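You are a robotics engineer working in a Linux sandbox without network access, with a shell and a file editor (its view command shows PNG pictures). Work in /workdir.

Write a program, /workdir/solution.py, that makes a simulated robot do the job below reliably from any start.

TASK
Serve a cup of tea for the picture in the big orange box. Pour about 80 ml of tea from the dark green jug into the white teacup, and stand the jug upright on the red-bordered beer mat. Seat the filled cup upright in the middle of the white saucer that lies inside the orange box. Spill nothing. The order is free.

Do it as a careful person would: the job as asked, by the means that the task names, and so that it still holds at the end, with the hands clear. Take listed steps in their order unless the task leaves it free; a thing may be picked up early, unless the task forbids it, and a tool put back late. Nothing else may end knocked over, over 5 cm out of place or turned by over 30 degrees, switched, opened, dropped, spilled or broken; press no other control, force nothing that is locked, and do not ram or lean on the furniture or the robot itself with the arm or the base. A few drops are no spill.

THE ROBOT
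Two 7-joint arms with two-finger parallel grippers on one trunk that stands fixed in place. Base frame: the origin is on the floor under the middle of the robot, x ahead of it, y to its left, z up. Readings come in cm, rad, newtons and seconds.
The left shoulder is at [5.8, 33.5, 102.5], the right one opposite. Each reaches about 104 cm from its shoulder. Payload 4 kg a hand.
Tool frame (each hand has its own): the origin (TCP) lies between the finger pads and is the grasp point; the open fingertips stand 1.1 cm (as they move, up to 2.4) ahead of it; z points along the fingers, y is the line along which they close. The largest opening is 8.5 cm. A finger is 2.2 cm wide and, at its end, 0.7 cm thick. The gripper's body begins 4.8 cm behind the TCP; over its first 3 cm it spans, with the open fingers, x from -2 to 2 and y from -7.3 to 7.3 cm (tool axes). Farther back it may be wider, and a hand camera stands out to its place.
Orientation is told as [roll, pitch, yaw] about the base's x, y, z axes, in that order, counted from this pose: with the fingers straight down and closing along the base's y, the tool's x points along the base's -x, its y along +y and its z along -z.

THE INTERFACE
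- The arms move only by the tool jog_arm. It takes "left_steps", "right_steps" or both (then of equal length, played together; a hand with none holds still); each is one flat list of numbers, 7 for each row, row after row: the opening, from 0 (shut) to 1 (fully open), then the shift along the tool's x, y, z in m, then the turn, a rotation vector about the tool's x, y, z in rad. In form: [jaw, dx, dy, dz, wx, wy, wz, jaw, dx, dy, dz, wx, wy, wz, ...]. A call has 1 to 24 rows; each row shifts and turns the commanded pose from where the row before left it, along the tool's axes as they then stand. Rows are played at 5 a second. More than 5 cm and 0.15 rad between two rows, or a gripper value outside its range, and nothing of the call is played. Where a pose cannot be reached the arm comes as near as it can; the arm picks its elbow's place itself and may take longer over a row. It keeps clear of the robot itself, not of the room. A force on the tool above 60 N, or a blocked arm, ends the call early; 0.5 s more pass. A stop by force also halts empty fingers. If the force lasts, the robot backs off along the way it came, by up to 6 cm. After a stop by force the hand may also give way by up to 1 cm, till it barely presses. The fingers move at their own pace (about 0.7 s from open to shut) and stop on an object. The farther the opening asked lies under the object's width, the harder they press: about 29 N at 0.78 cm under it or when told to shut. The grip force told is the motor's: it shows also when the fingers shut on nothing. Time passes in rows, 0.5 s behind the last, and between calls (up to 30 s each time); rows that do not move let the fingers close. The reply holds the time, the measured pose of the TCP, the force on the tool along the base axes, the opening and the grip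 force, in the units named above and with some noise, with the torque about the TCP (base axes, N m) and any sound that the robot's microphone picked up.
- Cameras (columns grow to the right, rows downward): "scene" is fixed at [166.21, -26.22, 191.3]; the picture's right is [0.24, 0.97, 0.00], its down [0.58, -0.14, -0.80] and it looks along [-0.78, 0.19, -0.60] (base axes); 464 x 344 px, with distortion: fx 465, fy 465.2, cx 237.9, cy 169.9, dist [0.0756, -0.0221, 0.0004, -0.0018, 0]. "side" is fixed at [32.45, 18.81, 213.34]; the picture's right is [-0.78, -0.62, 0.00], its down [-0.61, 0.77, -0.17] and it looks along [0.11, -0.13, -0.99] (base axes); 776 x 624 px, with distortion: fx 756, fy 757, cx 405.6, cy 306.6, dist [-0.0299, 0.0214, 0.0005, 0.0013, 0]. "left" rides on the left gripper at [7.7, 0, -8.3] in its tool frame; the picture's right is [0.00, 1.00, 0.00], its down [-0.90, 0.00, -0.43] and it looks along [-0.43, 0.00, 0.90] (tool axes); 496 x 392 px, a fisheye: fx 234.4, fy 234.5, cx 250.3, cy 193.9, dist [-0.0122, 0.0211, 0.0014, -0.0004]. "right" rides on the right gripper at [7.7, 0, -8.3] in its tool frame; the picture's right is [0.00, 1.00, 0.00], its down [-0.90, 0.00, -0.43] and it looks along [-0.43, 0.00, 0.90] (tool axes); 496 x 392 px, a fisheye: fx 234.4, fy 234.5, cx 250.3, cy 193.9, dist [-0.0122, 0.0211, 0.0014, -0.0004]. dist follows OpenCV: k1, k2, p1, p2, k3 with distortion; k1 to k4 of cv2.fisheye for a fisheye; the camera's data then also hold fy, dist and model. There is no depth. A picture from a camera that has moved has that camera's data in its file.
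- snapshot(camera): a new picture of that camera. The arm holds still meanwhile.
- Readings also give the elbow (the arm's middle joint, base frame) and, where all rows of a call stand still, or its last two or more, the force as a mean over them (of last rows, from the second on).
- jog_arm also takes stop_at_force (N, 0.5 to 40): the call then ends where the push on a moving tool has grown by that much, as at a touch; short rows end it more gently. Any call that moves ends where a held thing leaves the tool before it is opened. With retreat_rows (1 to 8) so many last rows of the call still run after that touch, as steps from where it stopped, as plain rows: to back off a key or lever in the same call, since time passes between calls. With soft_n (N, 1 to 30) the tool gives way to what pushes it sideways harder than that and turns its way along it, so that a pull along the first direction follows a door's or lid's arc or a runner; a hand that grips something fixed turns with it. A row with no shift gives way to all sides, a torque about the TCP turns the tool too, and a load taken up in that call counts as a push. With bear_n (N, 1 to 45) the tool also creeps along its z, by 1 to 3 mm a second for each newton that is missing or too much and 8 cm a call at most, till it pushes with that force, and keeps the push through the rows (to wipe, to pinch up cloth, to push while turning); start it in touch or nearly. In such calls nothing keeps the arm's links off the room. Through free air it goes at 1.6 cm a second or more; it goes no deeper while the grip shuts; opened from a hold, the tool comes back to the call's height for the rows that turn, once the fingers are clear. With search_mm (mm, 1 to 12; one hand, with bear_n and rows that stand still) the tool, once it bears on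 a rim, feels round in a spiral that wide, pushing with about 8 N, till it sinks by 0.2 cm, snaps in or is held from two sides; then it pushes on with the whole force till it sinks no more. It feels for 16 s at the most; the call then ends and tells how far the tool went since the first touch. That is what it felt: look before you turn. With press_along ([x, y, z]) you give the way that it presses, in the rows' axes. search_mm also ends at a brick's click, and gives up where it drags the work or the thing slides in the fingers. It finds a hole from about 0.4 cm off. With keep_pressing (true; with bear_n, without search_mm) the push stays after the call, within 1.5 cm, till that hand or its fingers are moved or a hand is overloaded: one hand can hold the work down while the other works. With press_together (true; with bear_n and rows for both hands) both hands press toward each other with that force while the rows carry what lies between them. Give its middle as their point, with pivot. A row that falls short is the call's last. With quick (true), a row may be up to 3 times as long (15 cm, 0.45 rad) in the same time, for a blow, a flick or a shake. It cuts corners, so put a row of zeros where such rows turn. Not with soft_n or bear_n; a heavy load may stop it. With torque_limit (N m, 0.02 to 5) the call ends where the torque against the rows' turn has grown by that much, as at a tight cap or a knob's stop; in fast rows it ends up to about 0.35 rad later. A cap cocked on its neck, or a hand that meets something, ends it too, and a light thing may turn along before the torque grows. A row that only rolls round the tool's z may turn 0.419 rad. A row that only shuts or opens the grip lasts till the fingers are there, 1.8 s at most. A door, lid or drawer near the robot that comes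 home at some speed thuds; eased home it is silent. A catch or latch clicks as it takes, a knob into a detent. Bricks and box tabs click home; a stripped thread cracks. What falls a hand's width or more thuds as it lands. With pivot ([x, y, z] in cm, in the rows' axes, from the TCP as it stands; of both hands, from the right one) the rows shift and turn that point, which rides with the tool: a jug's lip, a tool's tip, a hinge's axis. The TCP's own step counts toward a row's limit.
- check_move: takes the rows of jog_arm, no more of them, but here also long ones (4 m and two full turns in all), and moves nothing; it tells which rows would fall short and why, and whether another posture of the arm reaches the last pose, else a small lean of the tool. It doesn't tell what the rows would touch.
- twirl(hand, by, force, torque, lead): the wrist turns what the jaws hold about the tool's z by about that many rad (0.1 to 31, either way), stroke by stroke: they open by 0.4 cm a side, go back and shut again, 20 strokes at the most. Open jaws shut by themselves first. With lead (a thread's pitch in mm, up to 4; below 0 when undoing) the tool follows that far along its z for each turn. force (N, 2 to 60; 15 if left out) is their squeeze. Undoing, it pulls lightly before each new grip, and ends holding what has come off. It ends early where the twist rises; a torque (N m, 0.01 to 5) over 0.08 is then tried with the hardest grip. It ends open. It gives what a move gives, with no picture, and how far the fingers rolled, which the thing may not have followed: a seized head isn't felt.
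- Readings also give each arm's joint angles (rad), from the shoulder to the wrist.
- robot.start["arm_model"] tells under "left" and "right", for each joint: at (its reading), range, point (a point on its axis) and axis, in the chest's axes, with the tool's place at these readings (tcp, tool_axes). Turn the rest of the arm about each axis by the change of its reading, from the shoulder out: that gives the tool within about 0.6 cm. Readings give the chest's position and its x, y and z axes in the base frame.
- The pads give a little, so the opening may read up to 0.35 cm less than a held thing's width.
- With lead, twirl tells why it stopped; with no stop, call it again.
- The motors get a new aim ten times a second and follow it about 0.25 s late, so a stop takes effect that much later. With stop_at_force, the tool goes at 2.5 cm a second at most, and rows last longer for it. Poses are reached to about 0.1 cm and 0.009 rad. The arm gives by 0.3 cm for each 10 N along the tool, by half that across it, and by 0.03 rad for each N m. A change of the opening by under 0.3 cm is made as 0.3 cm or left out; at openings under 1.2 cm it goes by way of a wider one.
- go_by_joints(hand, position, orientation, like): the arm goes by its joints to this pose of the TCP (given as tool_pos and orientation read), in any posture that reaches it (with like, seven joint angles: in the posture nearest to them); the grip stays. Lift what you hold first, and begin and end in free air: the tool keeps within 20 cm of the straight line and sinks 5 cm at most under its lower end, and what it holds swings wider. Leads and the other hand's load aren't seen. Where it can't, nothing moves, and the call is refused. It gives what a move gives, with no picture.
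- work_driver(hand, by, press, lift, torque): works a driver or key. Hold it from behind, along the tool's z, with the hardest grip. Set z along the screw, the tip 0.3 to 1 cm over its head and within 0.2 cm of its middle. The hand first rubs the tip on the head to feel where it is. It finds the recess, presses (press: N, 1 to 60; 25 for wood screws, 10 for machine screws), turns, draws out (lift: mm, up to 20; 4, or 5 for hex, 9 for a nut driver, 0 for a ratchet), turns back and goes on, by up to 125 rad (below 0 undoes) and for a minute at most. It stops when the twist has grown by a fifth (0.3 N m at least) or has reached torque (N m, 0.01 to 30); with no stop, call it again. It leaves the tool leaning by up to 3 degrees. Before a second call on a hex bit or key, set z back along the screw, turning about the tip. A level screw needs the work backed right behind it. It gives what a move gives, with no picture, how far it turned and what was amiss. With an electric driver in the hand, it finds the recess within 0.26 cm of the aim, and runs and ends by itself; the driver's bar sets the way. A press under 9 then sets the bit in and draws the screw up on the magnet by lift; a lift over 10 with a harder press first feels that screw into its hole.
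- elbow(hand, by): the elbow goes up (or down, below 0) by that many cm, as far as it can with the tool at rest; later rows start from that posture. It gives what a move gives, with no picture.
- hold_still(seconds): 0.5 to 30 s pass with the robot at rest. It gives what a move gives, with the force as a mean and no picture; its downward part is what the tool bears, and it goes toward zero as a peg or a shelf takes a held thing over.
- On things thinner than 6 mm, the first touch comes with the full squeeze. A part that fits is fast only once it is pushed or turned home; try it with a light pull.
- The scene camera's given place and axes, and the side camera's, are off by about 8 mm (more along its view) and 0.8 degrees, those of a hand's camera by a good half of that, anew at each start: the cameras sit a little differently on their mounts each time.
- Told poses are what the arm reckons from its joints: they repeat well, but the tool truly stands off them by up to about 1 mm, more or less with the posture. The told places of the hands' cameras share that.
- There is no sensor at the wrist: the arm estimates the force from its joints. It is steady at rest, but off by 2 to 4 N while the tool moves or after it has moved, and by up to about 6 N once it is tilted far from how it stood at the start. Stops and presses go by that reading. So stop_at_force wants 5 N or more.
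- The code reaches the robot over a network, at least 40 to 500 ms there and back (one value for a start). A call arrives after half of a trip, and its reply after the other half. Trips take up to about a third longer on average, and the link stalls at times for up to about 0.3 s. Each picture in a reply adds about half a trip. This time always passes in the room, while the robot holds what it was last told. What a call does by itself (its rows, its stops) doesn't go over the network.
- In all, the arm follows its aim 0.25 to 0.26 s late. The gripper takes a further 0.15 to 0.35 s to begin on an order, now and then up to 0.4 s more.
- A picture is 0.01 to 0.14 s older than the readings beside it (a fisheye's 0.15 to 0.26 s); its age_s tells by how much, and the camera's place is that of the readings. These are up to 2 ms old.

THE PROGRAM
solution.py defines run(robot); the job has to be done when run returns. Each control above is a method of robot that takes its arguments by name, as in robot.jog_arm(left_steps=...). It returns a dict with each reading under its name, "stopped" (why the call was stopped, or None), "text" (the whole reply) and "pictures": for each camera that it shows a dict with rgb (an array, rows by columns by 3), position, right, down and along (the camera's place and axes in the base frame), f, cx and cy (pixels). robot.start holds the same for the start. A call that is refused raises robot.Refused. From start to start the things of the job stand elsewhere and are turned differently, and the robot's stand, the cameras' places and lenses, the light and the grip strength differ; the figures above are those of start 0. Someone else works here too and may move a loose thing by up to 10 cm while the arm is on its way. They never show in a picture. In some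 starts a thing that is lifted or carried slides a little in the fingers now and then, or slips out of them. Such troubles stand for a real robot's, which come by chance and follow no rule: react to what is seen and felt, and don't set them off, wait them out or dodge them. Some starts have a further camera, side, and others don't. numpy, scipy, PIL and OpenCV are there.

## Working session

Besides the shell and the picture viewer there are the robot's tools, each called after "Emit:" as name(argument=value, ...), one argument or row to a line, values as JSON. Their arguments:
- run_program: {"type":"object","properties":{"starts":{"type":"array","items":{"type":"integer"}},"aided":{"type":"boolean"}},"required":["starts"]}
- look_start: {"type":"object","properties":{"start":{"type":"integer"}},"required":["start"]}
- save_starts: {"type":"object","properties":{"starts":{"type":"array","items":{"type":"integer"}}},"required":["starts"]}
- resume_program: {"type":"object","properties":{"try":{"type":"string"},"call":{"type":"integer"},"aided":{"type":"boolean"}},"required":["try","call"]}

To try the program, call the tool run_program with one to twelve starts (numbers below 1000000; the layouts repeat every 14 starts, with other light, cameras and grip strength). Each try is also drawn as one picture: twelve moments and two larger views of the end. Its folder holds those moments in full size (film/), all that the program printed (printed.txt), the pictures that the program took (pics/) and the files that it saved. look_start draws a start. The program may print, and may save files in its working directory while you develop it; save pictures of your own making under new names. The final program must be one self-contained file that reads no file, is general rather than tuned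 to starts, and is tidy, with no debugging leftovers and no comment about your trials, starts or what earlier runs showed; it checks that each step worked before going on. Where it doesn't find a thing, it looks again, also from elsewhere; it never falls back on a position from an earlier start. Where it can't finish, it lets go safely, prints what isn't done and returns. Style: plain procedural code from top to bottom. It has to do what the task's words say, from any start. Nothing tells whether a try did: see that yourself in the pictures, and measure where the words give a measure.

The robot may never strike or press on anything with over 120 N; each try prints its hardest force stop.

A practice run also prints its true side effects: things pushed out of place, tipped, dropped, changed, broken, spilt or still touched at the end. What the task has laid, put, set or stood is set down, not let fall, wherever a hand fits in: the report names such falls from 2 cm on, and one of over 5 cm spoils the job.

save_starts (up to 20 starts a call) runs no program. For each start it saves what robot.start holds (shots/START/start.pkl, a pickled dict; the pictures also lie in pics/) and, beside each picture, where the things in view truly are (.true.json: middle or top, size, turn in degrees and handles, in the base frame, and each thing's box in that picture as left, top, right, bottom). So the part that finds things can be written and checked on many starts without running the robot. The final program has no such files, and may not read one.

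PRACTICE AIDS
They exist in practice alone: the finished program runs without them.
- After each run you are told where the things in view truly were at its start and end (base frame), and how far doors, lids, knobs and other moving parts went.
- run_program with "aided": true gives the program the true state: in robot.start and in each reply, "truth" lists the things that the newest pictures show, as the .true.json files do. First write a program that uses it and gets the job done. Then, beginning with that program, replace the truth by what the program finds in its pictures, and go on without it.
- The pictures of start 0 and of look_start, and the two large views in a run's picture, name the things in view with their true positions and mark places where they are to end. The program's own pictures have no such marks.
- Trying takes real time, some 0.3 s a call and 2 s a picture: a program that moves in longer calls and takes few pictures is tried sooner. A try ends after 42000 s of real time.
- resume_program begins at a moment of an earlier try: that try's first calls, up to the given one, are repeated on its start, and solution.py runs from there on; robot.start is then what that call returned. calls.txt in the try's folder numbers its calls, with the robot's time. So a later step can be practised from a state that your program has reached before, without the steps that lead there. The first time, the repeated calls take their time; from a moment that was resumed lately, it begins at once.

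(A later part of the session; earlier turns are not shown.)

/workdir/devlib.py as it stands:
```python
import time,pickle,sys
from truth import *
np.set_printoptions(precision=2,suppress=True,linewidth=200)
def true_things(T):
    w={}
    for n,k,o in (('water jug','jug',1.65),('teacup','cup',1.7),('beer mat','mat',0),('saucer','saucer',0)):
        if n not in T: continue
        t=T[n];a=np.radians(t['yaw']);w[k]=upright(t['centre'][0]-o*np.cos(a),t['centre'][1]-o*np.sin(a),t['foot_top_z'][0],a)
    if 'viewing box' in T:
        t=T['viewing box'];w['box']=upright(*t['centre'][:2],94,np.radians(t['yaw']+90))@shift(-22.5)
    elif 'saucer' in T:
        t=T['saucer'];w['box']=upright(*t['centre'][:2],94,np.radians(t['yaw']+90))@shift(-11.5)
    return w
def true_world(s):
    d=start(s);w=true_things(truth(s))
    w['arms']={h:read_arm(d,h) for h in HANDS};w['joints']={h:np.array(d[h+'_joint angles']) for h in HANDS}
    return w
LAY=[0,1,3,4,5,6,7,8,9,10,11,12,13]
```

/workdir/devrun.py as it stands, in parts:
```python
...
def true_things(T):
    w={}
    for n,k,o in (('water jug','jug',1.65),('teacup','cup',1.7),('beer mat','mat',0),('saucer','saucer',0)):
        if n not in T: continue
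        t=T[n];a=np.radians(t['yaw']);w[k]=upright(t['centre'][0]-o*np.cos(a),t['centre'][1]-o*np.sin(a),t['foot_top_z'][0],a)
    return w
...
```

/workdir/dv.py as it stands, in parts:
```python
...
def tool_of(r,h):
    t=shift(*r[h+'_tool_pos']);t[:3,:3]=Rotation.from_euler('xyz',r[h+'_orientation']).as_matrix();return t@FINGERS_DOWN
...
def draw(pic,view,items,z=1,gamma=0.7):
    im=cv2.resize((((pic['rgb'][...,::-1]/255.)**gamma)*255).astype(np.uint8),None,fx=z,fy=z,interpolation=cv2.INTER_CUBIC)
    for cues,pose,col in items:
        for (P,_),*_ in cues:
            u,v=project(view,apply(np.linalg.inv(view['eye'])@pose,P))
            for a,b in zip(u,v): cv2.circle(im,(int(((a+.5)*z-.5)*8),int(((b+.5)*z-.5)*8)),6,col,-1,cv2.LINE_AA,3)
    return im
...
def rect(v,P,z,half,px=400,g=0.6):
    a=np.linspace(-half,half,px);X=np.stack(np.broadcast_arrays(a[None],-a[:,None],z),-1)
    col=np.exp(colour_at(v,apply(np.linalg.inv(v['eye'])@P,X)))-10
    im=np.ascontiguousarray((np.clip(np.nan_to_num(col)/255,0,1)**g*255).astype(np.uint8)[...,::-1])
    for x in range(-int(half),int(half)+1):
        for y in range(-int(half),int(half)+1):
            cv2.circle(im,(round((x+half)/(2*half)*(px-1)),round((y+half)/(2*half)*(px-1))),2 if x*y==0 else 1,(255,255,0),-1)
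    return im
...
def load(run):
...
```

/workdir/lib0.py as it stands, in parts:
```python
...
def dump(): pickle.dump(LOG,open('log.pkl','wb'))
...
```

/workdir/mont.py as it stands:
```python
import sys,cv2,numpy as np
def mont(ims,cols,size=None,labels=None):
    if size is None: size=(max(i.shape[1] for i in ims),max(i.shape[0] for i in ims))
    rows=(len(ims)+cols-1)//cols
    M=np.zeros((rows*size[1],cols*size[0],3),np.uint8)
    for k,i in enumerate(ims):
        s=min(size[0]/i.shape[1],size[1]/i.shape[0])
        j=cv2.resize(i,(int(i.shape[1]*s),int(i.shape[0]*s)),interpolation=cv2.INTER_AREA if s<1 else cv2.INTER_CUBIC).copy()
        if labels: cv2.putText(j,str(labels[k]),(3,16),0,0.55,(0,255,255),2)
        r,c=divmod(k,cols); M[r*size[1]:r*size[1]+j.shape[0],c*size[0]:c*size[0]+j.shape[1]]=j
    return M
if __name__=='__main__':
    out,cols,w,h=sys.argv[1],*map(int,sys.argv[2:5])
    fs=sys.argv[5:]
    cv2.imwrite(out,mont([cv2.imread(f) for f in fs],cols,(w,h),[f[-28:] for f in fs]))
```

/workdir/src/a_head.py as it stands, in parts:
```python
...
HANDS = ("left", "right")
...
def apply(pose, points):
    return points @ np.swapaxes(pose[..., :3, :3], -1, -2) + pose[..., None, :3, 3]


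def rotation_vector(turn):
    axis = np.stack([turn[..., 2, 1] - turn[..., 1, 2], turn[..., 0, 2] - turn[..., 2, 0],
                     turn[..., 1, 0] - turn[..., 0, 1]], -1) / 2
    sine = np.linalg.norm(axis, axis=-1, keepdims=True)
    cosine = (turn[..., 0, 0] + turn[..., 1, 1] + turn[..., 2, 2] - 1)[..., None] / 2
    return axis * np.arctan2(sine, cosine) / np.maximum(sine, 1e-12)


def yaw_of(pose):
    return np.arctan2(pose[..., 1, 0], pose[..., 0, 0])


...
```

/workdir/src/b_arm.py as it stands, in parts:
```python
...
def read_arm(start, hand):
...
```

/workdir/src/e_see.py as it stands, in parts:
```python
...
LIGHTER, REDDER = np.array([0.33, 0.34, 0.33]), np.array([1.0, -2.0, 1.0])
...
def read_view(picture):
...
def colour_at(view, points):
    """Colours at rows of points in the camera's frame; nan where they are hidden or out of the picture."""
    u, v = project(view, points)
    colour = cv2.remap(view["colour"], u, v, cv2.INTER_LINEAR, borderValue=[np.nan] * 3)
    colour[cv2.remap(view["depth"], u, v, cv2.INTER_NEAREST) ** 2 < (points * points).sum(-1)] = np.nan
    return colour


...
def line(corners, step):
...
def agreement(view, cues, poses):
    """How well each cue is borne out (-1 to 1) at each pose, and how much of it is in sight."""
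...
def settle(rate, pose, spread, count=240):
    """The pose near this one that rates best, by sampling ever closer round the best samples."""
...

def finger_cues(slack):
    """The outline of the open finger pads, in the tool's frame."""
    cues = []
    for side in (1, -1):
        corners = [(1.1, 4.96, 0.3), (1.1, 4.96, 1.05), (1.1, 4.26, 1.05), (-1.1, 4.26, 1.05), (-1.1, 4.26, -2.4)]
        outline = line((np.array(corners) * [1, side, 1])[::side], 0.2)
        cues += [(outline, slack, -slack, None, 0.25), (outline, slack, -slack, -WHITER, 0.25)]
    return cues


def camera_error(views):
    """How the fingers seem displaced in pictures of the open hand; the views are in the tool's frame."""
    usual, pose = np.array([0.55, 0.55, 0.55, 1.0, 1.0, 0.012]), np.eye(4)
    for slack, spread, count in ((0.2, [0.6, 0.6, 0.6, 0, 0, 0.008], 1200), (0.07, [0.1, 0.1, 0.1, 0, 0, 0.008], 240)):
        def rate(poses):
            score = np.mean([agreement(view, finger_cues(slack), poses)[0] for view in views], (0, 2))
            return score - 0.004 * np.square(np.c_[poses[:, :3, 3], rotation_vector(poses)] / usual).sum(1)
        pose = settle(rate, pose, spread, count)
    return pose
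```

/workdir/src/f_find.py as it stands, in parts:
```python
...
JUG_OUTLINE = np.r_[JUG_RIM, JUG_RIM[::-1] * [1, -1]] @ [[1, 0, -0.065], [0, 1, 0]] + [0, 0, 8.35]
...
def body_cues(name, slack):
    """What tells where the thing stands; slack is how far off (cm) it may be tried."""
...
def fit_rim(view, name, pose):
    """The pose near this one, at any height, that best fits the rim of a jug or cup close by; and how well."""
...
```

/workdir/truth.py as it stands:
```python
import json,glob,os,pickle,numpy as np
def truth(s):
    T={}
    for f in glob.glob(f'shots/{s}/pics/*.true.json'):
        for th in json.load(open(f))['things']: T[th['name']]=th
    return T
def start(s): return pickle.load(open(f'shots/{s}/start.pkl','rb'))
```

```bash
cd /workdir && cat > c1.py <<'E'
exec(open('dv.py').read())
import time
for run in sys.argv[1:]:
    L=pickle.load(open(f'runs/{run}/log.pkl','rb'));w=L[-1][4]
    for h in HANDS:
        seat=w['seat'][h];V=[('start',dict(read_view(L[0][3]['pictures'][h]),eye=seat))]
        for i,(n,tag,k,r,ww) in enumerate(L[:-1]):
            if n=='snapshot' and k['camera']==h and not ww['held'] and not np.array_equal(ww['true_seat'].get(h),L[i+1][4]['true_seat'].get(h)):
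                V.append((f'{i} {tag}',dict(read_view(r['pictures'][h]),eye=seat)))
        if len(V)<2: continue
        print(run,h)
        for j,(t,v) in enumerate(V):
            a=camera_error([v]);t0=time.time();b=camera_error([x for _,x in V[:j+1]]);t0=time.time()-t0
            print('  %-22s'%t,a[:3,3],'%.2f'%agreement(v,finger_cues(.07),a[None])[0].mean(),'| cum',b[:3,3],'%.3f'%yaw_of(b),'%.2f'%agreement(v,finger_cues(.07),b[None])[0].mean(),'%.1fs'%t0)
E
OMP_NUM_THREADS=1 python c1.py 016_start4 016_start5 016_start7
```

```text
016_start4 left
  start                  [ 0.49  0.31 -0.98] 0.33 | cum [ 0.48  0.28 -0.37] -0.012 0.33 0.2s
  12 survey/look_at      [ 1.21 -0.59  1.33] 0.33 | cum [ 0.36  0.22 -0.55] -0.007 0.19 0.4s
  32 pick                [ 1.17 -0.31 -1.25] 0.29 | cum [ 0.38  0.22 -0.45] -0.003 0.25 0.6s
  47 put                 [ 0.6   0.06 -0.62] 0.27 | cum [ 0.39  0.21 -0.39] -0.008 0.26 0.8s
  49 pick                [-0.76 -0.26  1.11] 0.34 | cum [ 0.35  0.23 -0.17] -0.002 0.35 1.0s
  64 put                 [-0.63 -0.2   0.87] 0.35 | cum [ 0.35  0.23 -0.17] -0.002 0.29 1.2s
  237 pick               [ 0.41  0.21 -0.1 ] 0.29 | cum [ 0.36  0.23 -0.17] -0.002 0.25 1.3s
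  254 put                [ 0.39  0.22 -0.37] 0.29 | cum [ 0.37  0.22 -0.2 ] -0.002 0.25 1.5s
016_start4 right
  start                  [-0.33 -0.24  0.36] 0.36 | cum [-0.33 -0.27  0.4 ] -0.009 0.37 0.2s
  25 survey/look_at      [-0.35 -0.1   0.52] 0.53 | cum [-0.38 -0.11  0.52] -0.007 0.52 0.4s
  78 pick                [-0.17 -0.16  0.23] 0.45 | cum [-0.37 -0.12  0.38] -0.012 0.41 0.6s
  94 pick                [-0.14 -0.18  0.23] 0.28 | cum [-0.36 -0.13  0.35] -0.015 0.30 0.8s
  165 put                [-0.12 -0.17  0.17] 0.44 | cum [-0.35 -0.12  0.32] -0.015 0.40 0.9s
  167 pick               [-0.11 -0.17  0.17] 0.43 | cum [-0.21 -0.16  0.24] -0.004 0.39 1.1s
  181 survey/look_at     [ 1.01 -0.57 -0.72] 0.35 | cum [-0.17 -0.17  0.21] -0.001 0.30 1.3s
  187 pick               [-0.1  -0.18  0.17] 0.42 | cum [-0.16 -0.18  0.21] -0.001 0.40 1.5s
  223 put                [-0.16 -0.12  0.28] 0.47 | cum [-0.16 -0.17  0.21] -0.001 0.44 1.8s
  263 pick               [-0.21 -0.15  0.35] 0.46 | cum [-0.17 -0.17  0.24] 0.000 0.44 2.0s
  297 put                [-0.19 -0.14  0.32] 0.48 | cum [-0.17 -0.17  0.24] -0.001 0.45 2.2s
016_start5 left
  start                  [ 0.47  0.12 -0.5 ] 0.40 | cum [ 0.47  0.12 -0.49] 0.004 0.40 0.2s
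  10 survey/look_at      [ 1.49 -0.36 -1.27] 0.32 | cum [ 0.52  0.12 -0.48] 0.006 0.26 0.4s
  14 survey/look_at      [-0.66 -0.34  0.72] 0.40 | cum [ 0.05  0.12 -0.43] 0.009 0.39 0.6s
  23 pick                [ 0.43 -0.08 -0.72] 0.30 | cum [ 0.06  0.09 -0.35] -0.000 0.29 0.8s
  98 put                 [ 0.91 -0.16 -0.94] 0.32 | cum [ 0.05  0.09 -0.36] 0.001 0.26 1.0s
  101 pick               [ 0.85 -0.14 -0.92] 0.31 | cum [ 0.12  0.12 -0.39] -0.001 0.24 1.1s
  131 put                [ 0.89 -0.14 -0.9 ] 0.33 | cum [ 0.22  0.15 -0.46] -0.008 0.31 1.3s
  133 pick               [ 0.88 -0.15 -0.93] 0.32 | cum [ 0.22  0.15 -0.46] -0.007 0.31 1.5s
  155 survey/look_at     [-0.03 -0.85 -0.36] 0.21 | cum [ 0.22  0.16 -0.46] -0.006 0.06 1.7s
  158 pick               [ 0.12  0.07 -0.26] 0.50 | cum [ 0.22  0.16 -0.45] -0.005 0.43 1.9s
  182 put                [ 1.43 -0.4  -1.05] 0.37 | cum [ 0.22  0.16 -0.44] -0.004 0.31 2.0s
  184 pick               [ 0.81 -0.08 -0.72] 0.33 | cum [ 0.22  0.16 -0.45] -0.004 0.30 2.3s
  214 put                [ 1.4  -0.43 -1.4 ] 0.37 | cum [ 0.21  0.16 -0.44] -0.003 0.31 2.5s
  216 pick               [ 1.41 -0.43 -1.42] 0.37 | cum [ 0.21  0.16 -0.44] -0.003 0.31 2.6s
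  246 put                [ 1.41 -0.4  -1.35] 0.39 | cum [ 0.22  0.15 -0.46] -0.007 0.31 3.0s
  248 pick               [ 0.64  0.01 -0.73] 0.33 | cum [ 0.34 -0.03 -0.7 ] -0.004 0.25 3.1s
  280 put                [ 0.43 -0.03 -0.78] 0.34 | cum [ 0.34 -0.06 -0.68] 0.002 0.34 3.2s
  282 pick               [ 1.42 -0.42 -1.39] 0.37 | cum [ 0.34 -0.06 -0.67] 0.002 0.30 3.3s
  312 put                [ 1.44 -0.42 -1.42] 0.38 | cum [ 0.34 -0.06 -0.67] 0.002 0.31 3.5s
  314 pick               [ 1.45 -0.39 -1.35] 0.35 | cum [ 0.34 -0.06 -0.67] 0.002 0.32 3.7s
  344 put                [ 1.43 -0.4  -1.36] 0.38 | cum [ 0.34 -0.06 -0.67] 0.002 0.31 3.9s
  346 pick               [ 0.09  0.2  -0.39] 0.31 | cum [ 0.34 -0.05 -0.67] 0.003 0.31 3.9s
016_start7 left
  start                  [-0.58  0.67 -0.76] 0.33 | cum [-0.59  0.67 -0.78] -0.009 0.34 0.2s
  9 survey/look_at       [ 0.4  -0.06 -0.23] 0.46 | cum [ 0.31 -0.08 -0.19] -0.007 0.43 0.4s
  16 survey/look_at      [-0.36 -0.51  0.9 ] 0.42 | cum [ 0.3  -0.08 -0.17] -0.006 0.42 0.5s
  25 pick                [ 0.57 -0.14 -0.27] 0.40 | cum [ 0.3  -0.08 -0.18] -0.006 0.31 0.7s
  27 pick                [ 0.6  -0.17 -0.46] 0.41 | cum [ 0.31 -0.07 -0.19] -0.007 0.32 0.9s
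  46 survey/look_at      [ 0.1  -0.42 -0.9 ] 0.30 | cum [ 0.31 -0.07 -0.19] -0.008 0.30 1.1s
  49 pick                [ 0.57 -0.2  -0.51] 0.27 | cum [ 0.5  -0.13 -0.27] 0.007 0.24 1.3s
  124 put                [ 0.83 -1.27  0.38] 0.27 | cum [ 0.31 -0.07 -0.22] -0.006 0.17 1.5s
  126 pick               [ 0.63 -1.45  0.46] 0.24 | cum [ 0.31 -0.06 -0.23] -0.003 0.15 1.7s
  150 put                [ 0.59 -1.43  0.58] 0.27 | cum [0.29 0.   0.  ] 0.013 0.21 1.9s
  152 pick               [ 1.89 -0.56 -0.06] 0.31 | cum [ 0.29  0.01 -0.01] 0.014 0.19 2.1s
  165 survey/look_at     [-0.01 -0.49 -0.75] 0.25 | cum [ 0.29  0.01 -0.02] 0.015 0.20 2.2s
  167 pick               [ 0.56 -0.18 -0.13] 0.25 | cum [ 0.31 -0.06 -0.27] -0.005 0.26 2.4s
  169 pick               [ 0.36 -1.6   0.3 ] 0.21 | cum [ 0.31 -0.06 -0.27] -0.003 0.21 2.5s
  195 put                [ 0.51 -0.13 -0.29] 0.36 | cum [ 0.31 -0.06 -0.26] -0.004 0.32 2.6s
  197 pick               [ 0.49 -0.13 -0.26] 0.38 | cum [ 0.57 -0.19 -0.51] 0.002 0.32 2.8s
  221 put                [ 1.88 -0.59 -0.65] 0.29 | cum [ 0.31 -0.06 -0.26] -0.004 0.24 2.9s
  223 pick               [0.28 0.21 0.23] 0.24 | cum [ 0.31 -0.06 -0.26] -0.004 0.17 3.1s
  249 put                [ 0.31 -0.06 -0.24] 0.28 | cum [ 0.31 -0.06 -0.26] -0.002 0.28 3.4s
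  251 pick               [ 0.3  -0.06 -0.21] 0.29 | cum [ 0.29  0.01 -0.01] 0.016 0.26 3.8s
  277 put                [ 1.75 -0.56 -0.13] 0.31 | cum [ 0.29  0.01 -0.01] 0.016 0.22 4.0s
```

```bash
cd /workdir && cat mont.py && cat > c2.py <<'E'
exec(open('dv.py').read())
run,h=sys.argv[1:3];ids=[int(x) for x in sys.argv[3:]]
L=pickle.load(open(f'runs/{run}/log.pkl','rb'));w=L[-1][4];seat=w['seat'][h];ims=[]
for i in ids:
    p=L[i][3]['pictures'][h];v=dict(read_view(p),eye=seat)
    im=draw(p,v,[(finger_cues(.07)[::2],np.eye(4),(0,255,255))] if i==ids[0] else [],z=3,gamma=.6)
    ims.append(im[3*215:3*392,3*90:3*410])
print(ims[0].shape)
cv2.imwrite('my/a.png',np.vstack([np.hstack(ims[k:k+2]) for k in range(0,len(ims),2)]))
E
OMP_NUM_THREADS=1 python c2.py 016_start5 left 0 10 14 23 158 216
```

```text
import sys,cv2,numpy as np
def mont(ims,cols,size=None,labels=None):
    if size is None: size=(max(i.shape[1] for i in ims),max(i.shape[0] for i in ims))
    rows=(len(ims)+cols-1)//cols
    M=np.zeros((rows*size[1],cols*size[0],3),np.uint8)
    for k,i in enumerate(ims):
        s=min(size[0]/i.shape[1],size[1]/i.shape[0])
        j=cv2.resize(i,(int(i.shape[1]*s),int(i.shape[0]*s)),interpolation=cv2.INTER_AREA if s<1 else cv2.INTER_CUBIC).copy()
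        if labels: cv2.putText(j,str(labels[k]),(3,16),0,0.55,(0,255,255),2)
        r,c=divmod(k,cols); M[r*size[1]:r*size[1]+j.shape[0],c*size[0]:c*size[0]+j.shape[1]]=j
    return M
if __name__=='__main__':
    out,cols,w,h=sys.argv[1],*map(int,sys.argv[2:5])
    fs=sys.argv[5:]
    cv2.imwrite(out,mont([cv2.imread(f) for f in fs],cols,(w,h),[f[-28:] for f in fs]))
(531, 960, 3)
```

View /workdir/my/a.png

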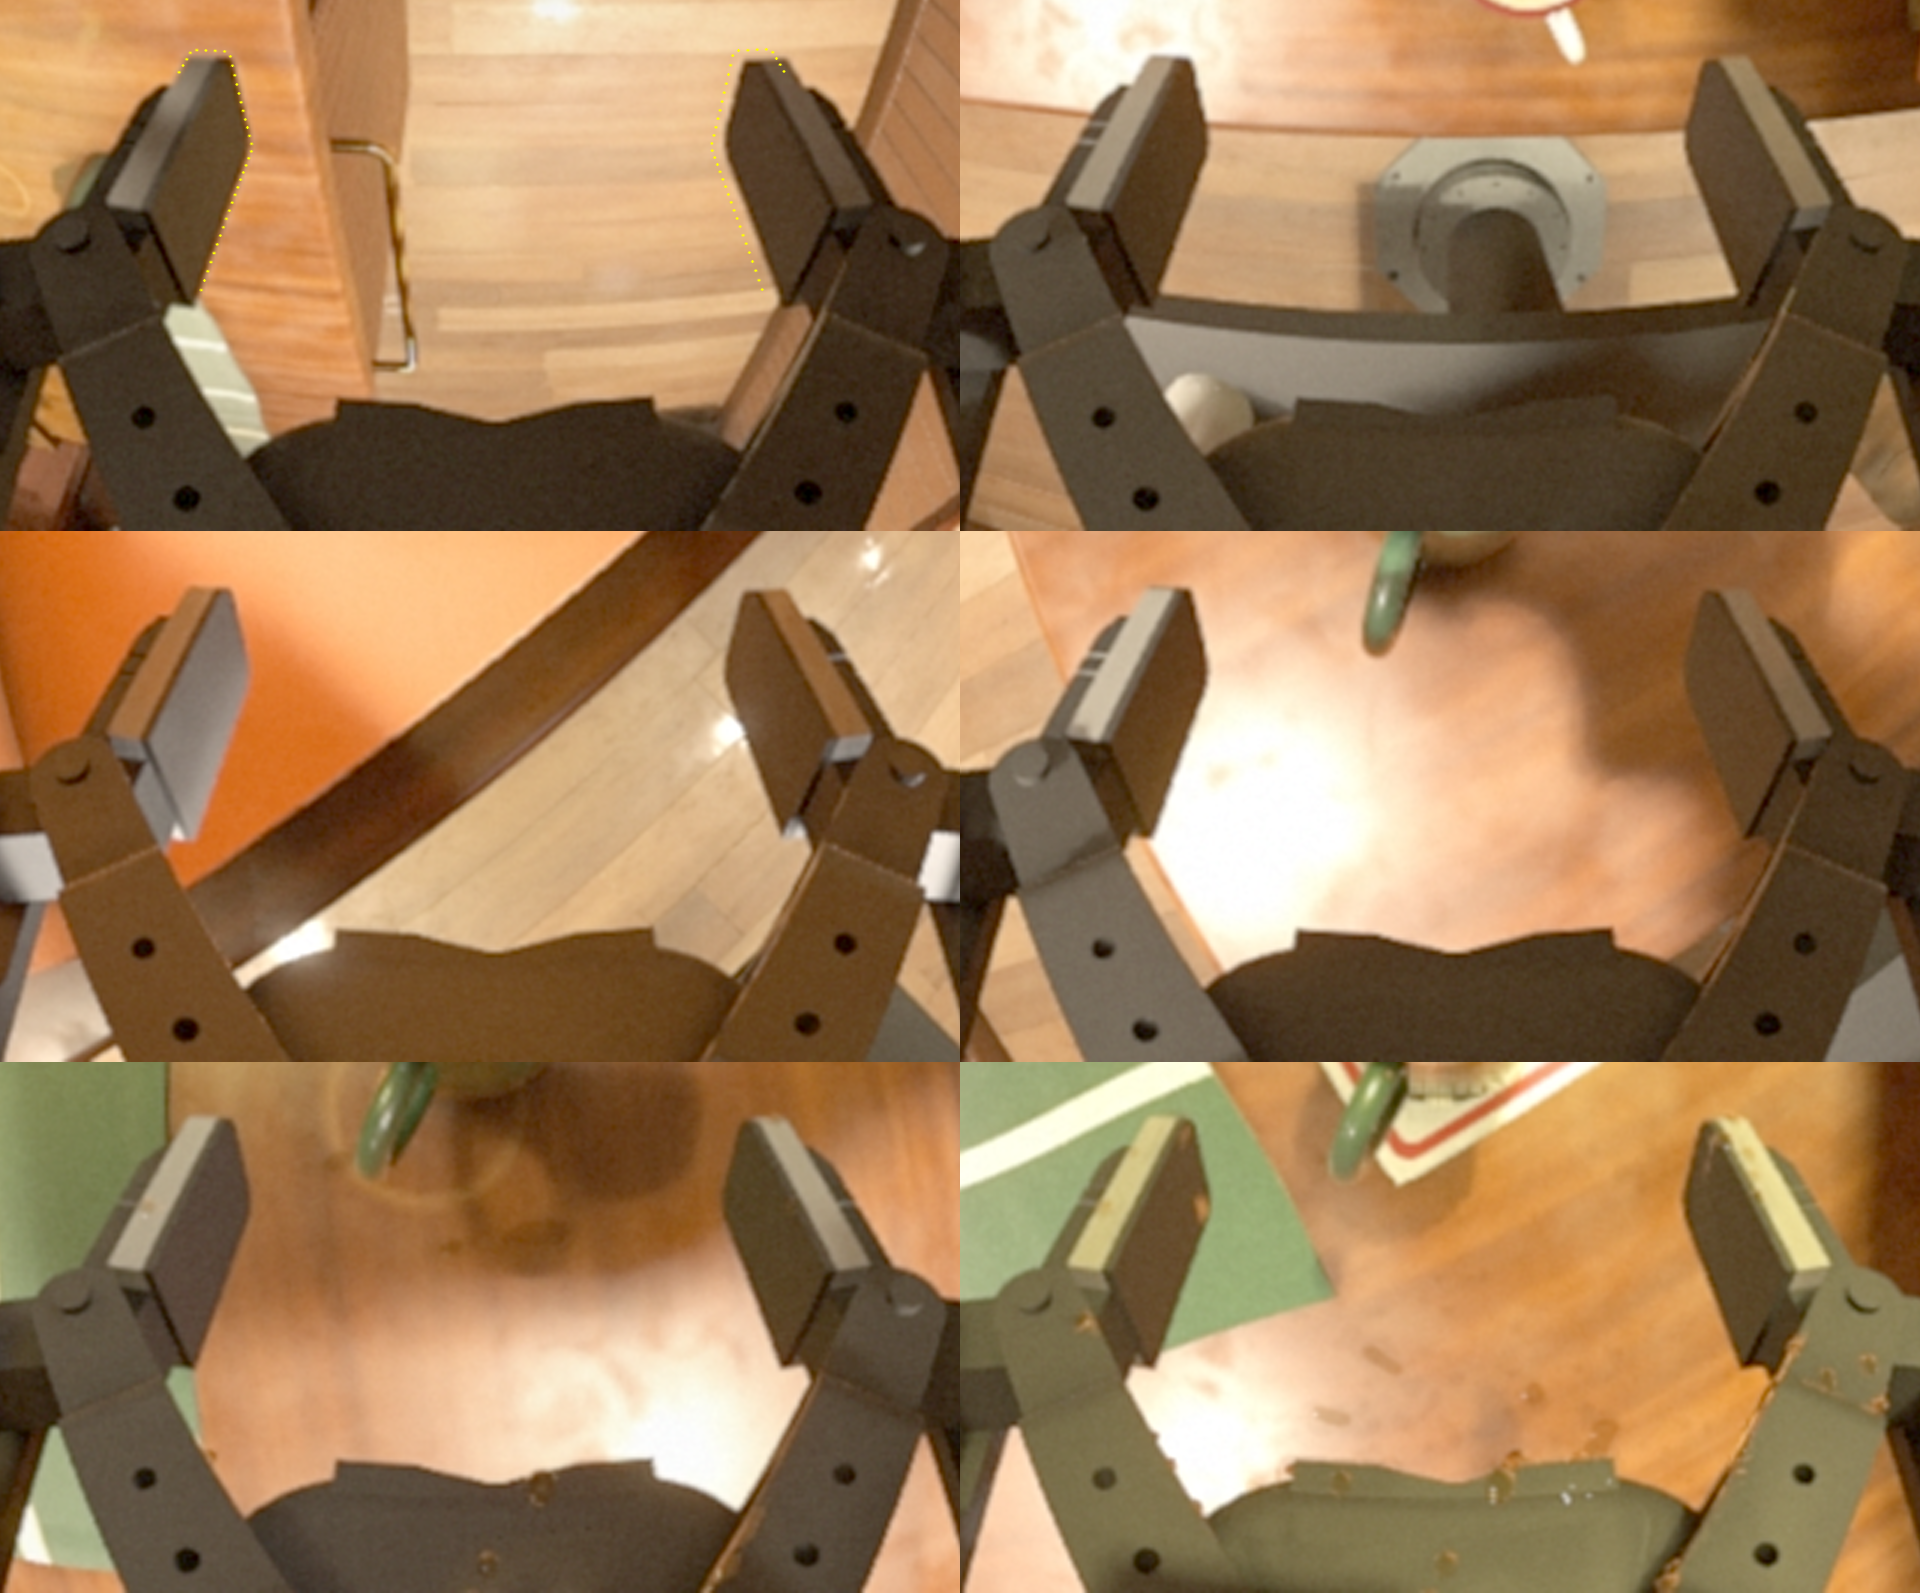

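```bash
cd /workdir && cat devlib.py | head -30; cat > c3.py <<'E'
exec(open('dv.py').read())
def fc(slack):
    cues=[]
    for side in (1,-1):
        corners=[(1.1,4.96,0.3),(1.1,4.96,1.05),(1.1,4.26,1.05),(-1.1,4.26,1.05),(-1.1,4.26,-2.4)]
        cues+=[(line((np.array(corners)*[1,side,1])[::side],0.2),slack,-slack,-LIGHTER,0.4)]
    return cues
finger_cues=fc
V=[];E=[]
for s in range(41):
    try: d=pickle.load(open(f'shots/{s}/start.pkl','rb'))
    except: continue
    for h in HANDS:
        v=read_view(d['pictures'][h]);v['eye']=np.linalg.inv(tool_of(d,h))@v['eye'];e=camera_error([v]);sc=agreement(v,fc(.07),e[None])[0].mean()
        V.append(v);E.append((e,sc))
pickle.dump((V,E),open('my/fv.pkl','wb'))
sc=np.array([s for e,s in E]);P=np.array([np.r_[e[:3,3],rotation_vector(e)] for e,s in E]);print(np.sort(sc)[::6]);g=sc>.4;print(g.sum(),P[g].mean(0),P[g].std(0)*[1,1,1,100,100,100])
def plane(X):
    return np.nanmean([colour_at(v,apply(np.linalg.inv(v['eye'])@e,X)) for v,(e,s) in zip(V,E) if s>.4],0)
a=np.arange(-6,6,.0125);b=np.arange(-2.5,2.5,.0125)
ims=[]
for X in (np.stack(np.broadcast_arrays(b[:,None],a[None],-4.9),-1),np.stack(np.broadcast_arrays(1.95,a[None],-3.5-b[:,None]),-1)):
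    im=np.nan_to_num(plane(X));im=np.ascontiguousarray(np.clip((im-2.6)/2.8*255,0,255).astype(np.uint8)[...,::-1])
    for x in range(0,960,40):
        for y in range(0,400,40): cv2.circle(im,(x,y),2 if x==480 or y==200 else 1,(255,255,0),-1)
    ims.append(im)
cv2.imwrite('my/a.png',np.vstack(ims))
E
OMP_NUM_THREADS=1 python c3.py 2>&1 | grep -v Warn
```

```text
import time,pickle,sys
from truth import *
np.set_printoptions(precision=2,suppress=True,linewidth=200)
def true_things(T):
    w={}
    for n,k,o in (('water jug','jug',1.65),('teacup','cup',1.7),('beer mat','mat',0),('saucer','saucer',0)):
        if n not in T: continue
        t=T[n];a=np.radians(t['yaw']);w[k]=upright(t['centre'][0]-o*np.cos(a),t['centre'][1]-o*np.sin(a),t['foot_top_z'][0],a)
    if 'viewing box' in T:
        t=T['viewing box'];w['box']=upright(*t['centre'][:2],94,np.radians(t['yaw']+90))@shift(-22.5)
    elif 'saucer' in T:
        t=T['saucer'];w['box']=upright(*t['centre'][:2],94,np.radians(t['yaw']+90))@shift(-11.5)
    return w
def true_world(s):
    d=start(s);w=true_things(truth(s))
    w['arms']={h:read_arm(d,h) for h in HANDS};w['joints']={h:np.array(d[h+'_joint angles']) for h in HANDS}
    return w
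LAY=[0,1,3,4,5,6,7,8,9,10,11,12,13]
  return np.nanmean([colour_at(v,apply(np.linalg.inv(v['eye'])@e,X)) for v,(e,s) in zip(V,E) if s>.4],0)
[-0.    0.14  0.17  0.2   0.21  0.23  0.24  0.25  0.26  0.27  0.29  0.3   0.35]
1 [ 2.29 -0.05 -0.4   0.    0.    0.01] [0. 0. 0. 0. 0. 0.]
```

View /workdir/my/a.png

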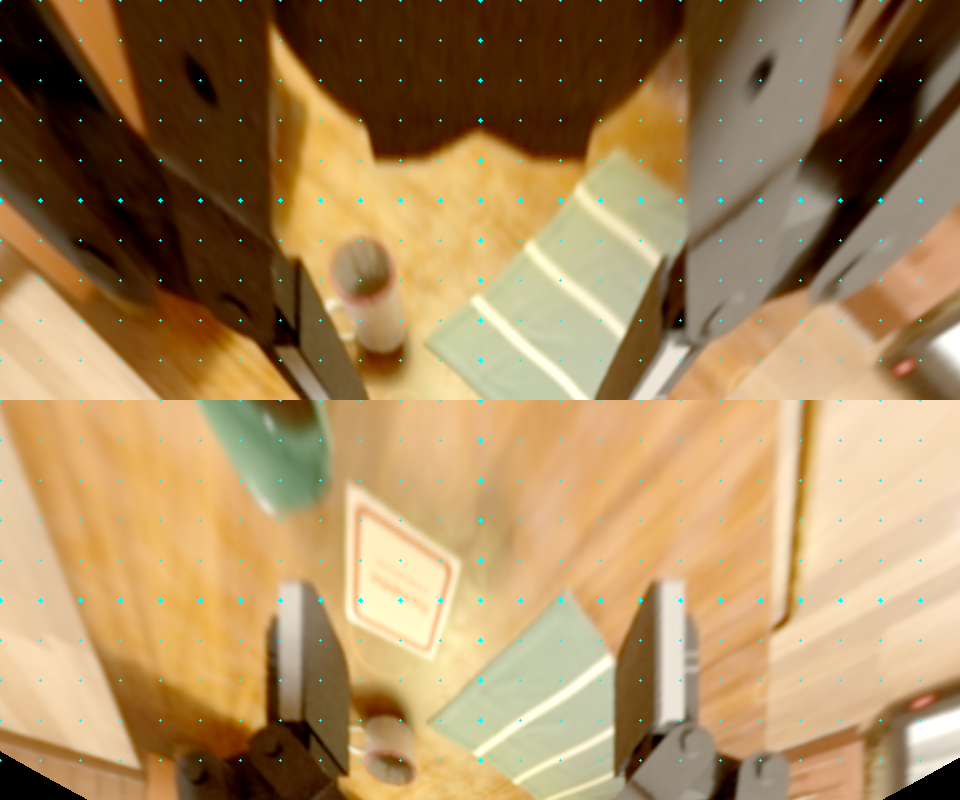

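```bash
cd /workdir && sed -i 's/slack,-slack,-LIGHTER,0.4/slack,-slack,LIGHTER,0.4/; s/1.95,a\[None\],-3.5-b/1.95,a[None],-5.5-b/' c3.py && OMP_NUM_THREADS=1 python c3.py 2>&1 | grep -v Warn
```

```text
  return np.nanmean([colour_at(v,apply(np.linalg.inv(v['eye'])@e,X)) for v,(e,s) in zip(V,E) if s>.4],0)
[0.24 0.3  0.34 0.36 0.37 0.4  0.43 0.45 0.5  0.56 0.62 0.63 0.66]
45 [ 0.09 -0.09 -0.21 -0.    0.   -0.  ] [0.36 0.28 0.41 0.   0.   0.8 ]
```

View /workdir/my/a.png

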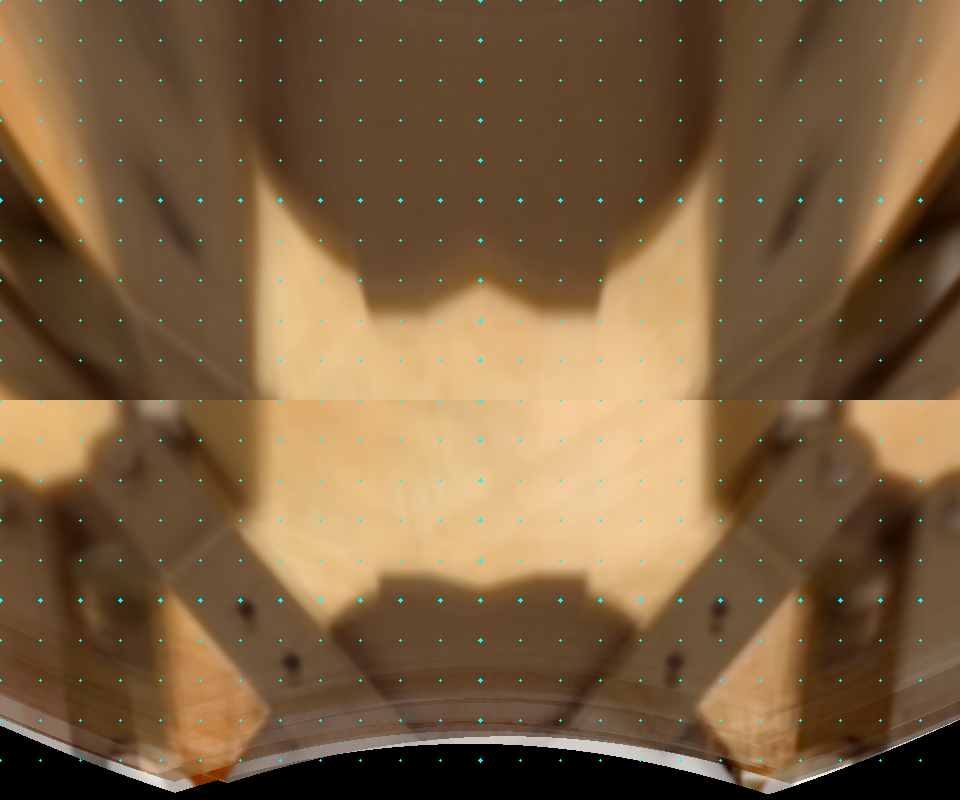

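```bash
cd /workdir && python - <<'E'
import re
s=open('src/e_see.py').read()
a=s.index('def finger_cues');
s=s[:a]+'''def finger_cues(slack):
    """The outline of the open hand as its camera sees it, dark on the room; in the tool's frame."""
    pad = [(1.1, 4.96, 0.3), (1.1, 4.96, 1.05), (1.1, 4.26, 1.05), (-1.1, 4.26, 1.05), (-1.1, 4.26, -2.4)]
    knuckle = [(1.95, 2.85, -4.65), (1.95, 2.05, -5.6)]
    palm = [(0.2, 2.38, -4.9), (0.95, 1.56, -4.9), (1.4, 1.42, -4.9), (1.38, 0.75, -4.9), (1.0, 0, -4.9)]
    return [(line((np.array(corners) * [1, side, 1])[::side], 0.2), slack * size, -slack * size, LIGHTER, 0.4)
            for corners, size in ((pad[:4], 1.0), (pad[3:], 1.0), (knuckle, 0.6), (palm, 0.6)) for side in (1, -1)]


def camera_error(views):
    """How the hand seems displaced in its camera's pictures; the views are in the tool's frame."""
    usual, pose = np.array([0.5, 0.5, 0.5, 0.008, 0.008, 0.008]), np.eye(4)
    for slack, spread, count in ((0.25, usual * [1.2, 1.2, 1.2, 0, 0, 1], 800), (0.07, usual * [0.2, 0.2, 0.2, 0.5, 0.5, 1], 300)):
        def rate(poses):
            score = np.mean([agreement(view, finger_cues(slack), poses)[0] for view in views], (0, 2))
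            return score - 0.004 * np.square(np.c_[poses[:, :3, 3], rotation_vector(poses)] / usual).sum(1)
        pose = settle(rate, pose, spread, count)
    return pose
'''
open('src/e_see.py','w').write(s)
s=open('c3.py').read().replace('finger_cues=fc','fc=finger_cues')
s=s.replace("    ims.append(im)","    ims.append(im)")
open('c3.py','w').write(s)
E
OMP_NUM_THREADS=1 python c3.py 2>&1 | grep -v Warn; OMP_NUM_THREADS=1 python c1.py 016_start5 | cut -c1-90 | head -14;  OMP_NUM_THREADS=1 python c1.py 016_start7 | cut -c1-90 | head -12
```

```text
  return np.nanmean([colour_at(v,apply(np.linalg.inv(v['eye'])@e,X)) for v,(e,s) in zip(V,E) if s>.4],0)
[0.18 0.24 0.28 0.31 0.35 0.43 0.45 0.47 0.48 0.53 0.56 0.6  0.62]
46 [ 0.16 -0.08 -0.3   0.   -0.    0.  ] [0.29 0.26 0.37 0.49 0.44 0.79]
016_start5 left
  start                  [ 0.25  0.1  -0.44] 0.61 | cum [ 0.25  0.1  -0.44] -0.002 0.61 0.
  10 survey/look_at      [ 0.28  0.08 -0.43] 0.37 | cum [ 0.26  0.09 -0.44] -0.004 0.37 0.
  14 survey/look_at      [ 0.43  0.03 -0.48] 0.47 | cum [ 0.28  0.08 -0.45] -0.002 0.40 0.
  23 pick                [ 0.31  0.08 -0.43] 0.46 | cum [ 0.29  0.08 -0.44] -0.003 0.46 0.
  98 put                 [ 0.32  0.09 -0.43] 0.54 | cum [ 0.3   0.08 -0.44] -0.004 0.53 0.
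  101 pick               [ 0.31  0.09 -0.43] 0.54 | cum [ 0.31  0.08 -0.44] -0.004 0.53 0.
  131 put                [ 0.3   0.09 -0.43] 0.54 | cum [ 0.31  0.08 -0.44] -0.004 0.54 1.
  133 pick               [ 0.33  0.09 -0.43] 0.55 | cum [ 0.3   0.08 -0.43] -0.004 0.54 1.
  155 survey/look_at     [ 0.15  0.06 -0.36] 0.49 | cum [ 0.3   0.09 -0.43] -0.003 0.43 1.
  158 pick               [ 0.26  0.08 -0.42] 0.47 | cum [ 0.31  0.09 -0.43] -0.005 0.48 1.
  182 put                [ 0.32  0.07 -0.43] 0.50 | cum [ 0.31  0.08 -0.43] -0.004 0.49 1.
  184 pick               [ 0.29  0.09 -0.41] 0.53 | cum [ 0.29  0.09 -0.42] -0.003 0.52 1.
  214 put                [ 0.37  0.06 -0.43] 0.45 | cum [ 0.32  0.08 -0.43] -0.004 0.43 1.
016_start7 left
  start                  [ 0.54 -0.03 -0.35] 0.59 | cum [ 0.54 -0.03 -0.35] 0.002 0.59 0.1
  9 survey/look_at       [-0.29 -0.52  1.04] 0.20 | cum [ 0.56 -0.01 -0.33] -0.000 0.11 0.
  16 survey/look_at      [ 0.61 -0.13 -0.28] 0.45 | cum [ 0.47 -0.07 -0.25] -0.008 0.39 0.
  25 pick                [ 0.64 -0.03 -0.31] 0.39 | cum [ 0.49 -0.07 -0.25] -0.007 0.37 0.
  27 pick                [ 0.59 -0.04 -0.31] 0.40 | cum [ 0.5  -0.08 -0.24] -0.007 0.39 0.
  46 survey/look_at      [ 0.59 -0.03 -0.35] 0.52 | cum [ 0.5  -0.08 -0.25] -0.007 0.49 0.
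  49 pick                [ 0.57 -0.02 -0.35] 0.56 | cum [ 0.59 -0.05 -0.32] 0.002 0.54 1.1
  124 put                [ 0.59 -0.04 -0.33] 0.57 | cum [ 0.5  -0.08 -0.25] -0.007 0.51 1.
  126 pick               [ 0.58 -0.04 -0.33] 0.57 | cum [ 0.59 -0.04 -0.32] 0.004 0.56 1.3
  150 put                [ 0.54 -0.05 -0.31] 0.56 | cum [ 0.58 -0.04 -0.33] 0.004 0.56 1.5
  152 pick               [ 0.53 -0.02 -0.31] 0.56 | cum [ 0.58 -0.04 -0.32] 0.004 0.55 1.6
```

View /workdir/my/a.png

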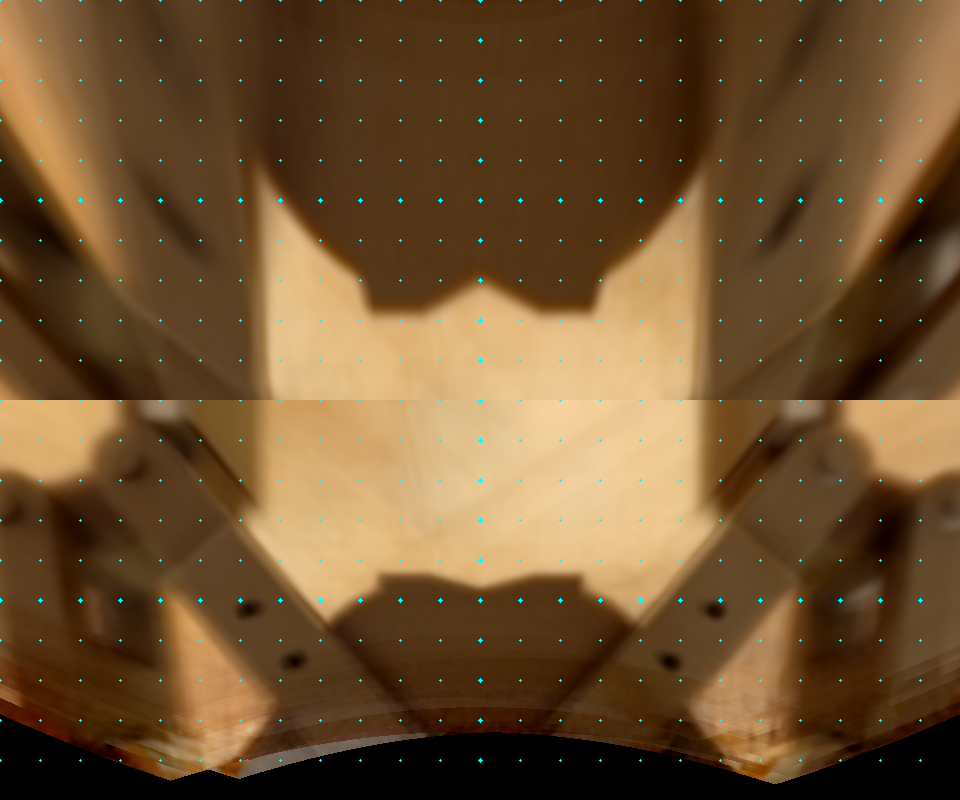

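```bash
cd /workdir && cat >> dv.py <<'E'
def recal(run):
    "snapshots as load(), but with the camera seats fitted anew on all free views"
    L=pickle.load(open(f'runs/{run}/log.pkl','rb'));w=L[-1][4];seat={}
    for h in HANDS:
        V=[dict(read_view(L[0][3]['pictures'][h]),eye=w['seat'][h])]+[dict(read_view(r['pictures'][h]),eye=w['seat'][h]) for n,tag,k,r,ww in L[:-1] if n=='snapshot' and k['camera']==h and not ww['held'] and ww['width'][h]>8.3 and not tag.startswith('pick')]
        seat[h]=np.linalg.inv(camera_error(V[:8]))@w['seat'][h]
    T={};out=[]
    for i,(n,tag,k,r,ww) in enumerate(L[:-1]):
        T.update({x['name']:x for x in r.get('truth') or []})
        if n=='snapshot' and k['camera'] in HANDS:
            c=k['camera'];p=r['pictures'][c];v=read_view(p);v['tool']=v['eye']@np.linalg.inv(w['seat'][c]);v['eye']=v['tool']@seat[c];v['hand']=c
            out.append((i,tag,v,p,dict(ww,arms={h:read_arm(L[0][3],h) for h in HANDS}),L[i+1][4],true_things(T)))
    return out
E
cat > c4.py <<'E'
exec(open('dv.py').read())
for run in sys.argv[1:]:
    R={}
    for i,tag,v,p,w,a,W in recal(run):
        held=(w['held'] or {}).get('thing')
        for n in ('cup','jug'):
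            if n==held or n not in W: continue
            d=np.linalg.norm(W[n][:3,3]+[0,0,6]-v['eye'][:3,3])
            if d>24 or agreement(v,body_cues(n,.07),W[n][None])[1].min()<.9: continue
            pose,sc=fit_rim(v,n,W[n])
            if sc>.35: R.setdefault((v['hand'],n,tag,held),[]).append(np.r_[v['tool'][:3,:3].T@(pose-W[n])[:3,3],(pose-W[n])[2,3],d,sc])
    for k,x in R.items(): print(run,k,len(x),np.median(x,0),np.std(x,0)[:3])
E
OMP_NUM_THREADS=1 python c4.py 016_start4 016_start5 016_start7
```

```text
016_start4 ('left', 'jug', 'pick', None) 2 [ 0.01  0.09  0.02 -0.01 16.56  0.53] [0.03 0.01 0.08]
016_start4 ('left', 'jug', 'put', None) 2 [-0.28 -0.49  0.39 -0.47 21.45  0.48] [0.4  0.64 0.51]
016_start4 ('left', 'cup', 'pick', None) 4 [ 0.29 -0.07  0.    0.19 16.57  0.62] [0.08 0.06 0.05]
016_start4 ('left', 'cup', 'put', None) 2 [ 0.36 -0.1   0.05  0.23 20.23  0.58] [0.01 0.03 0.13]
016_start4 ('right', 'jug', 'pick', None) 9 [ 0.03  0.12 -0.12  0.09 19.75  0.57] [0.07 0.18 0.29]
016_start4 ('right', 'cup', 'pick', None) 1 [ 0.27 -0.55 -0.25  0.37 23.59  0.53] [0. 0. 0.]
016_start4 ('right', 'cup', 'carry', 'jug') 17 [ 0.12 -0.08 -0.01  0.08 15.59  0.61] [0.05 0.16 0.1 ]
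016_start4 ('right', 'cup', 'pour', 'jug') 15 [-0.05 -0.03  0.03  0.04 11.6   0.62] [0.09 0.03 0.09]
016_start4 ('right', 'jug', 'put', None) 3 [ 0.08 -0.08 -0.64  0.62 19.91  0.61] [0.02 0.01 0.09]
016_start5 ('left', 'jug', 'pick', None) 20 [ 0.12 -0.11 -0.46  0.43 16.81  0.58] [0.06 0.07 0.22]
016_start5 ('left', 'cup', 'carry', 'jug') 37 [-0.04 -0.06 -0.19  0.12 16.52  0.54] [0.04 0.15 0.07]
016_start5 ('left', 'cup', 'pour', 'jug') 13 [-0.2   0.12 -0.08  0.08 10.92  0.58] [0.07 0.03 0.14]
016_start5 ('left', 'jug', 'put', None) 8 [ 0.14 -0.13 -0.51  0.48 19.21  0.58] [0.03 0.03 0.04]
016_start5 ('left', 'cup', 'pick', None) 2 [-0.03 -0.03 -0.21  0.15 21.23  0.49] [0.03 0.03 0.  ]
016_start5 ('left', 'cup', 'pick', 'jug') 1 [-0.1  -0.07 -0.19  0.08 15.46  0.55] [0. 0. 0.]
016_start7 ('left', 'jug', 'pick', None) 18 [-0.05  0.   -0.1   0.04 18.66  0.51] [0.06 0.15 0.26]
016_start7 ('left', 'cup', 'carry', 'jug') 35 [-0.06 -0.22 -0.17  0.12 15.66  0.58] [0.05 0.12 0.04]
016_start7 ('left', 'cup', 'pour', 'jug') 8 [-0.17 -0.08  0.03  0.   11.32  0.55] [0.06 0.05 0.11]
016_start7 ('left', 'jug', 'put', None) 5 [-0.   -0.1  -0.64  0.49 18.98  0.48] [0.13 0.13 0.37]
016_start7 ('left', 'cup', 'pick', None) 7 [ 0.07 -0.42 -0.21  0.22 21.58  0.52] [0.06 0.06 0.07]
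016_start7 ('left', 'cup', 'put', None) 1 [ 0.18 -0.38 -0.22  0.28 23.56  0.47] [0. 0. 0.]
```

```bash
cd /workdir && cat > c5.py <<'E'
exec(open('dv.py').read())
ims=[]
for run in sys.argv[1:]:
    S=[x for x in recal(run) if x[1] in('pick','put') and not x[4]['held'] and np.linalg.norm(x[6]['jug'][:3,3]+[0,0,8]-x[2]['eye'][:3,3])<22]
    for x in (S[0],S[1]):
        im=rect(x[2],x[6]['jug'],8.55,7,560)
        for P in line(JUG_OUTLINE,.25)[0]:
            e=(np.linalg.inv(x[6]['jug'])@x[2]['eye'])[:3,3];Q=e+(P-e)*(8.55-e[2])/(P[2]-e[2])
            cv2.circle(im,(round((Q[0]+7)*559/14),round((7-Q[1])*559/14)),1,(0,255,255),-1)
        ims.append(im[80:480])
cv2.imwrite('my/a.png',mont(ims,3))
E
OMP_NUM_THREADS=1 python c5.py 016_start4 016_start5 016_start7
```

```text
(no output)
```

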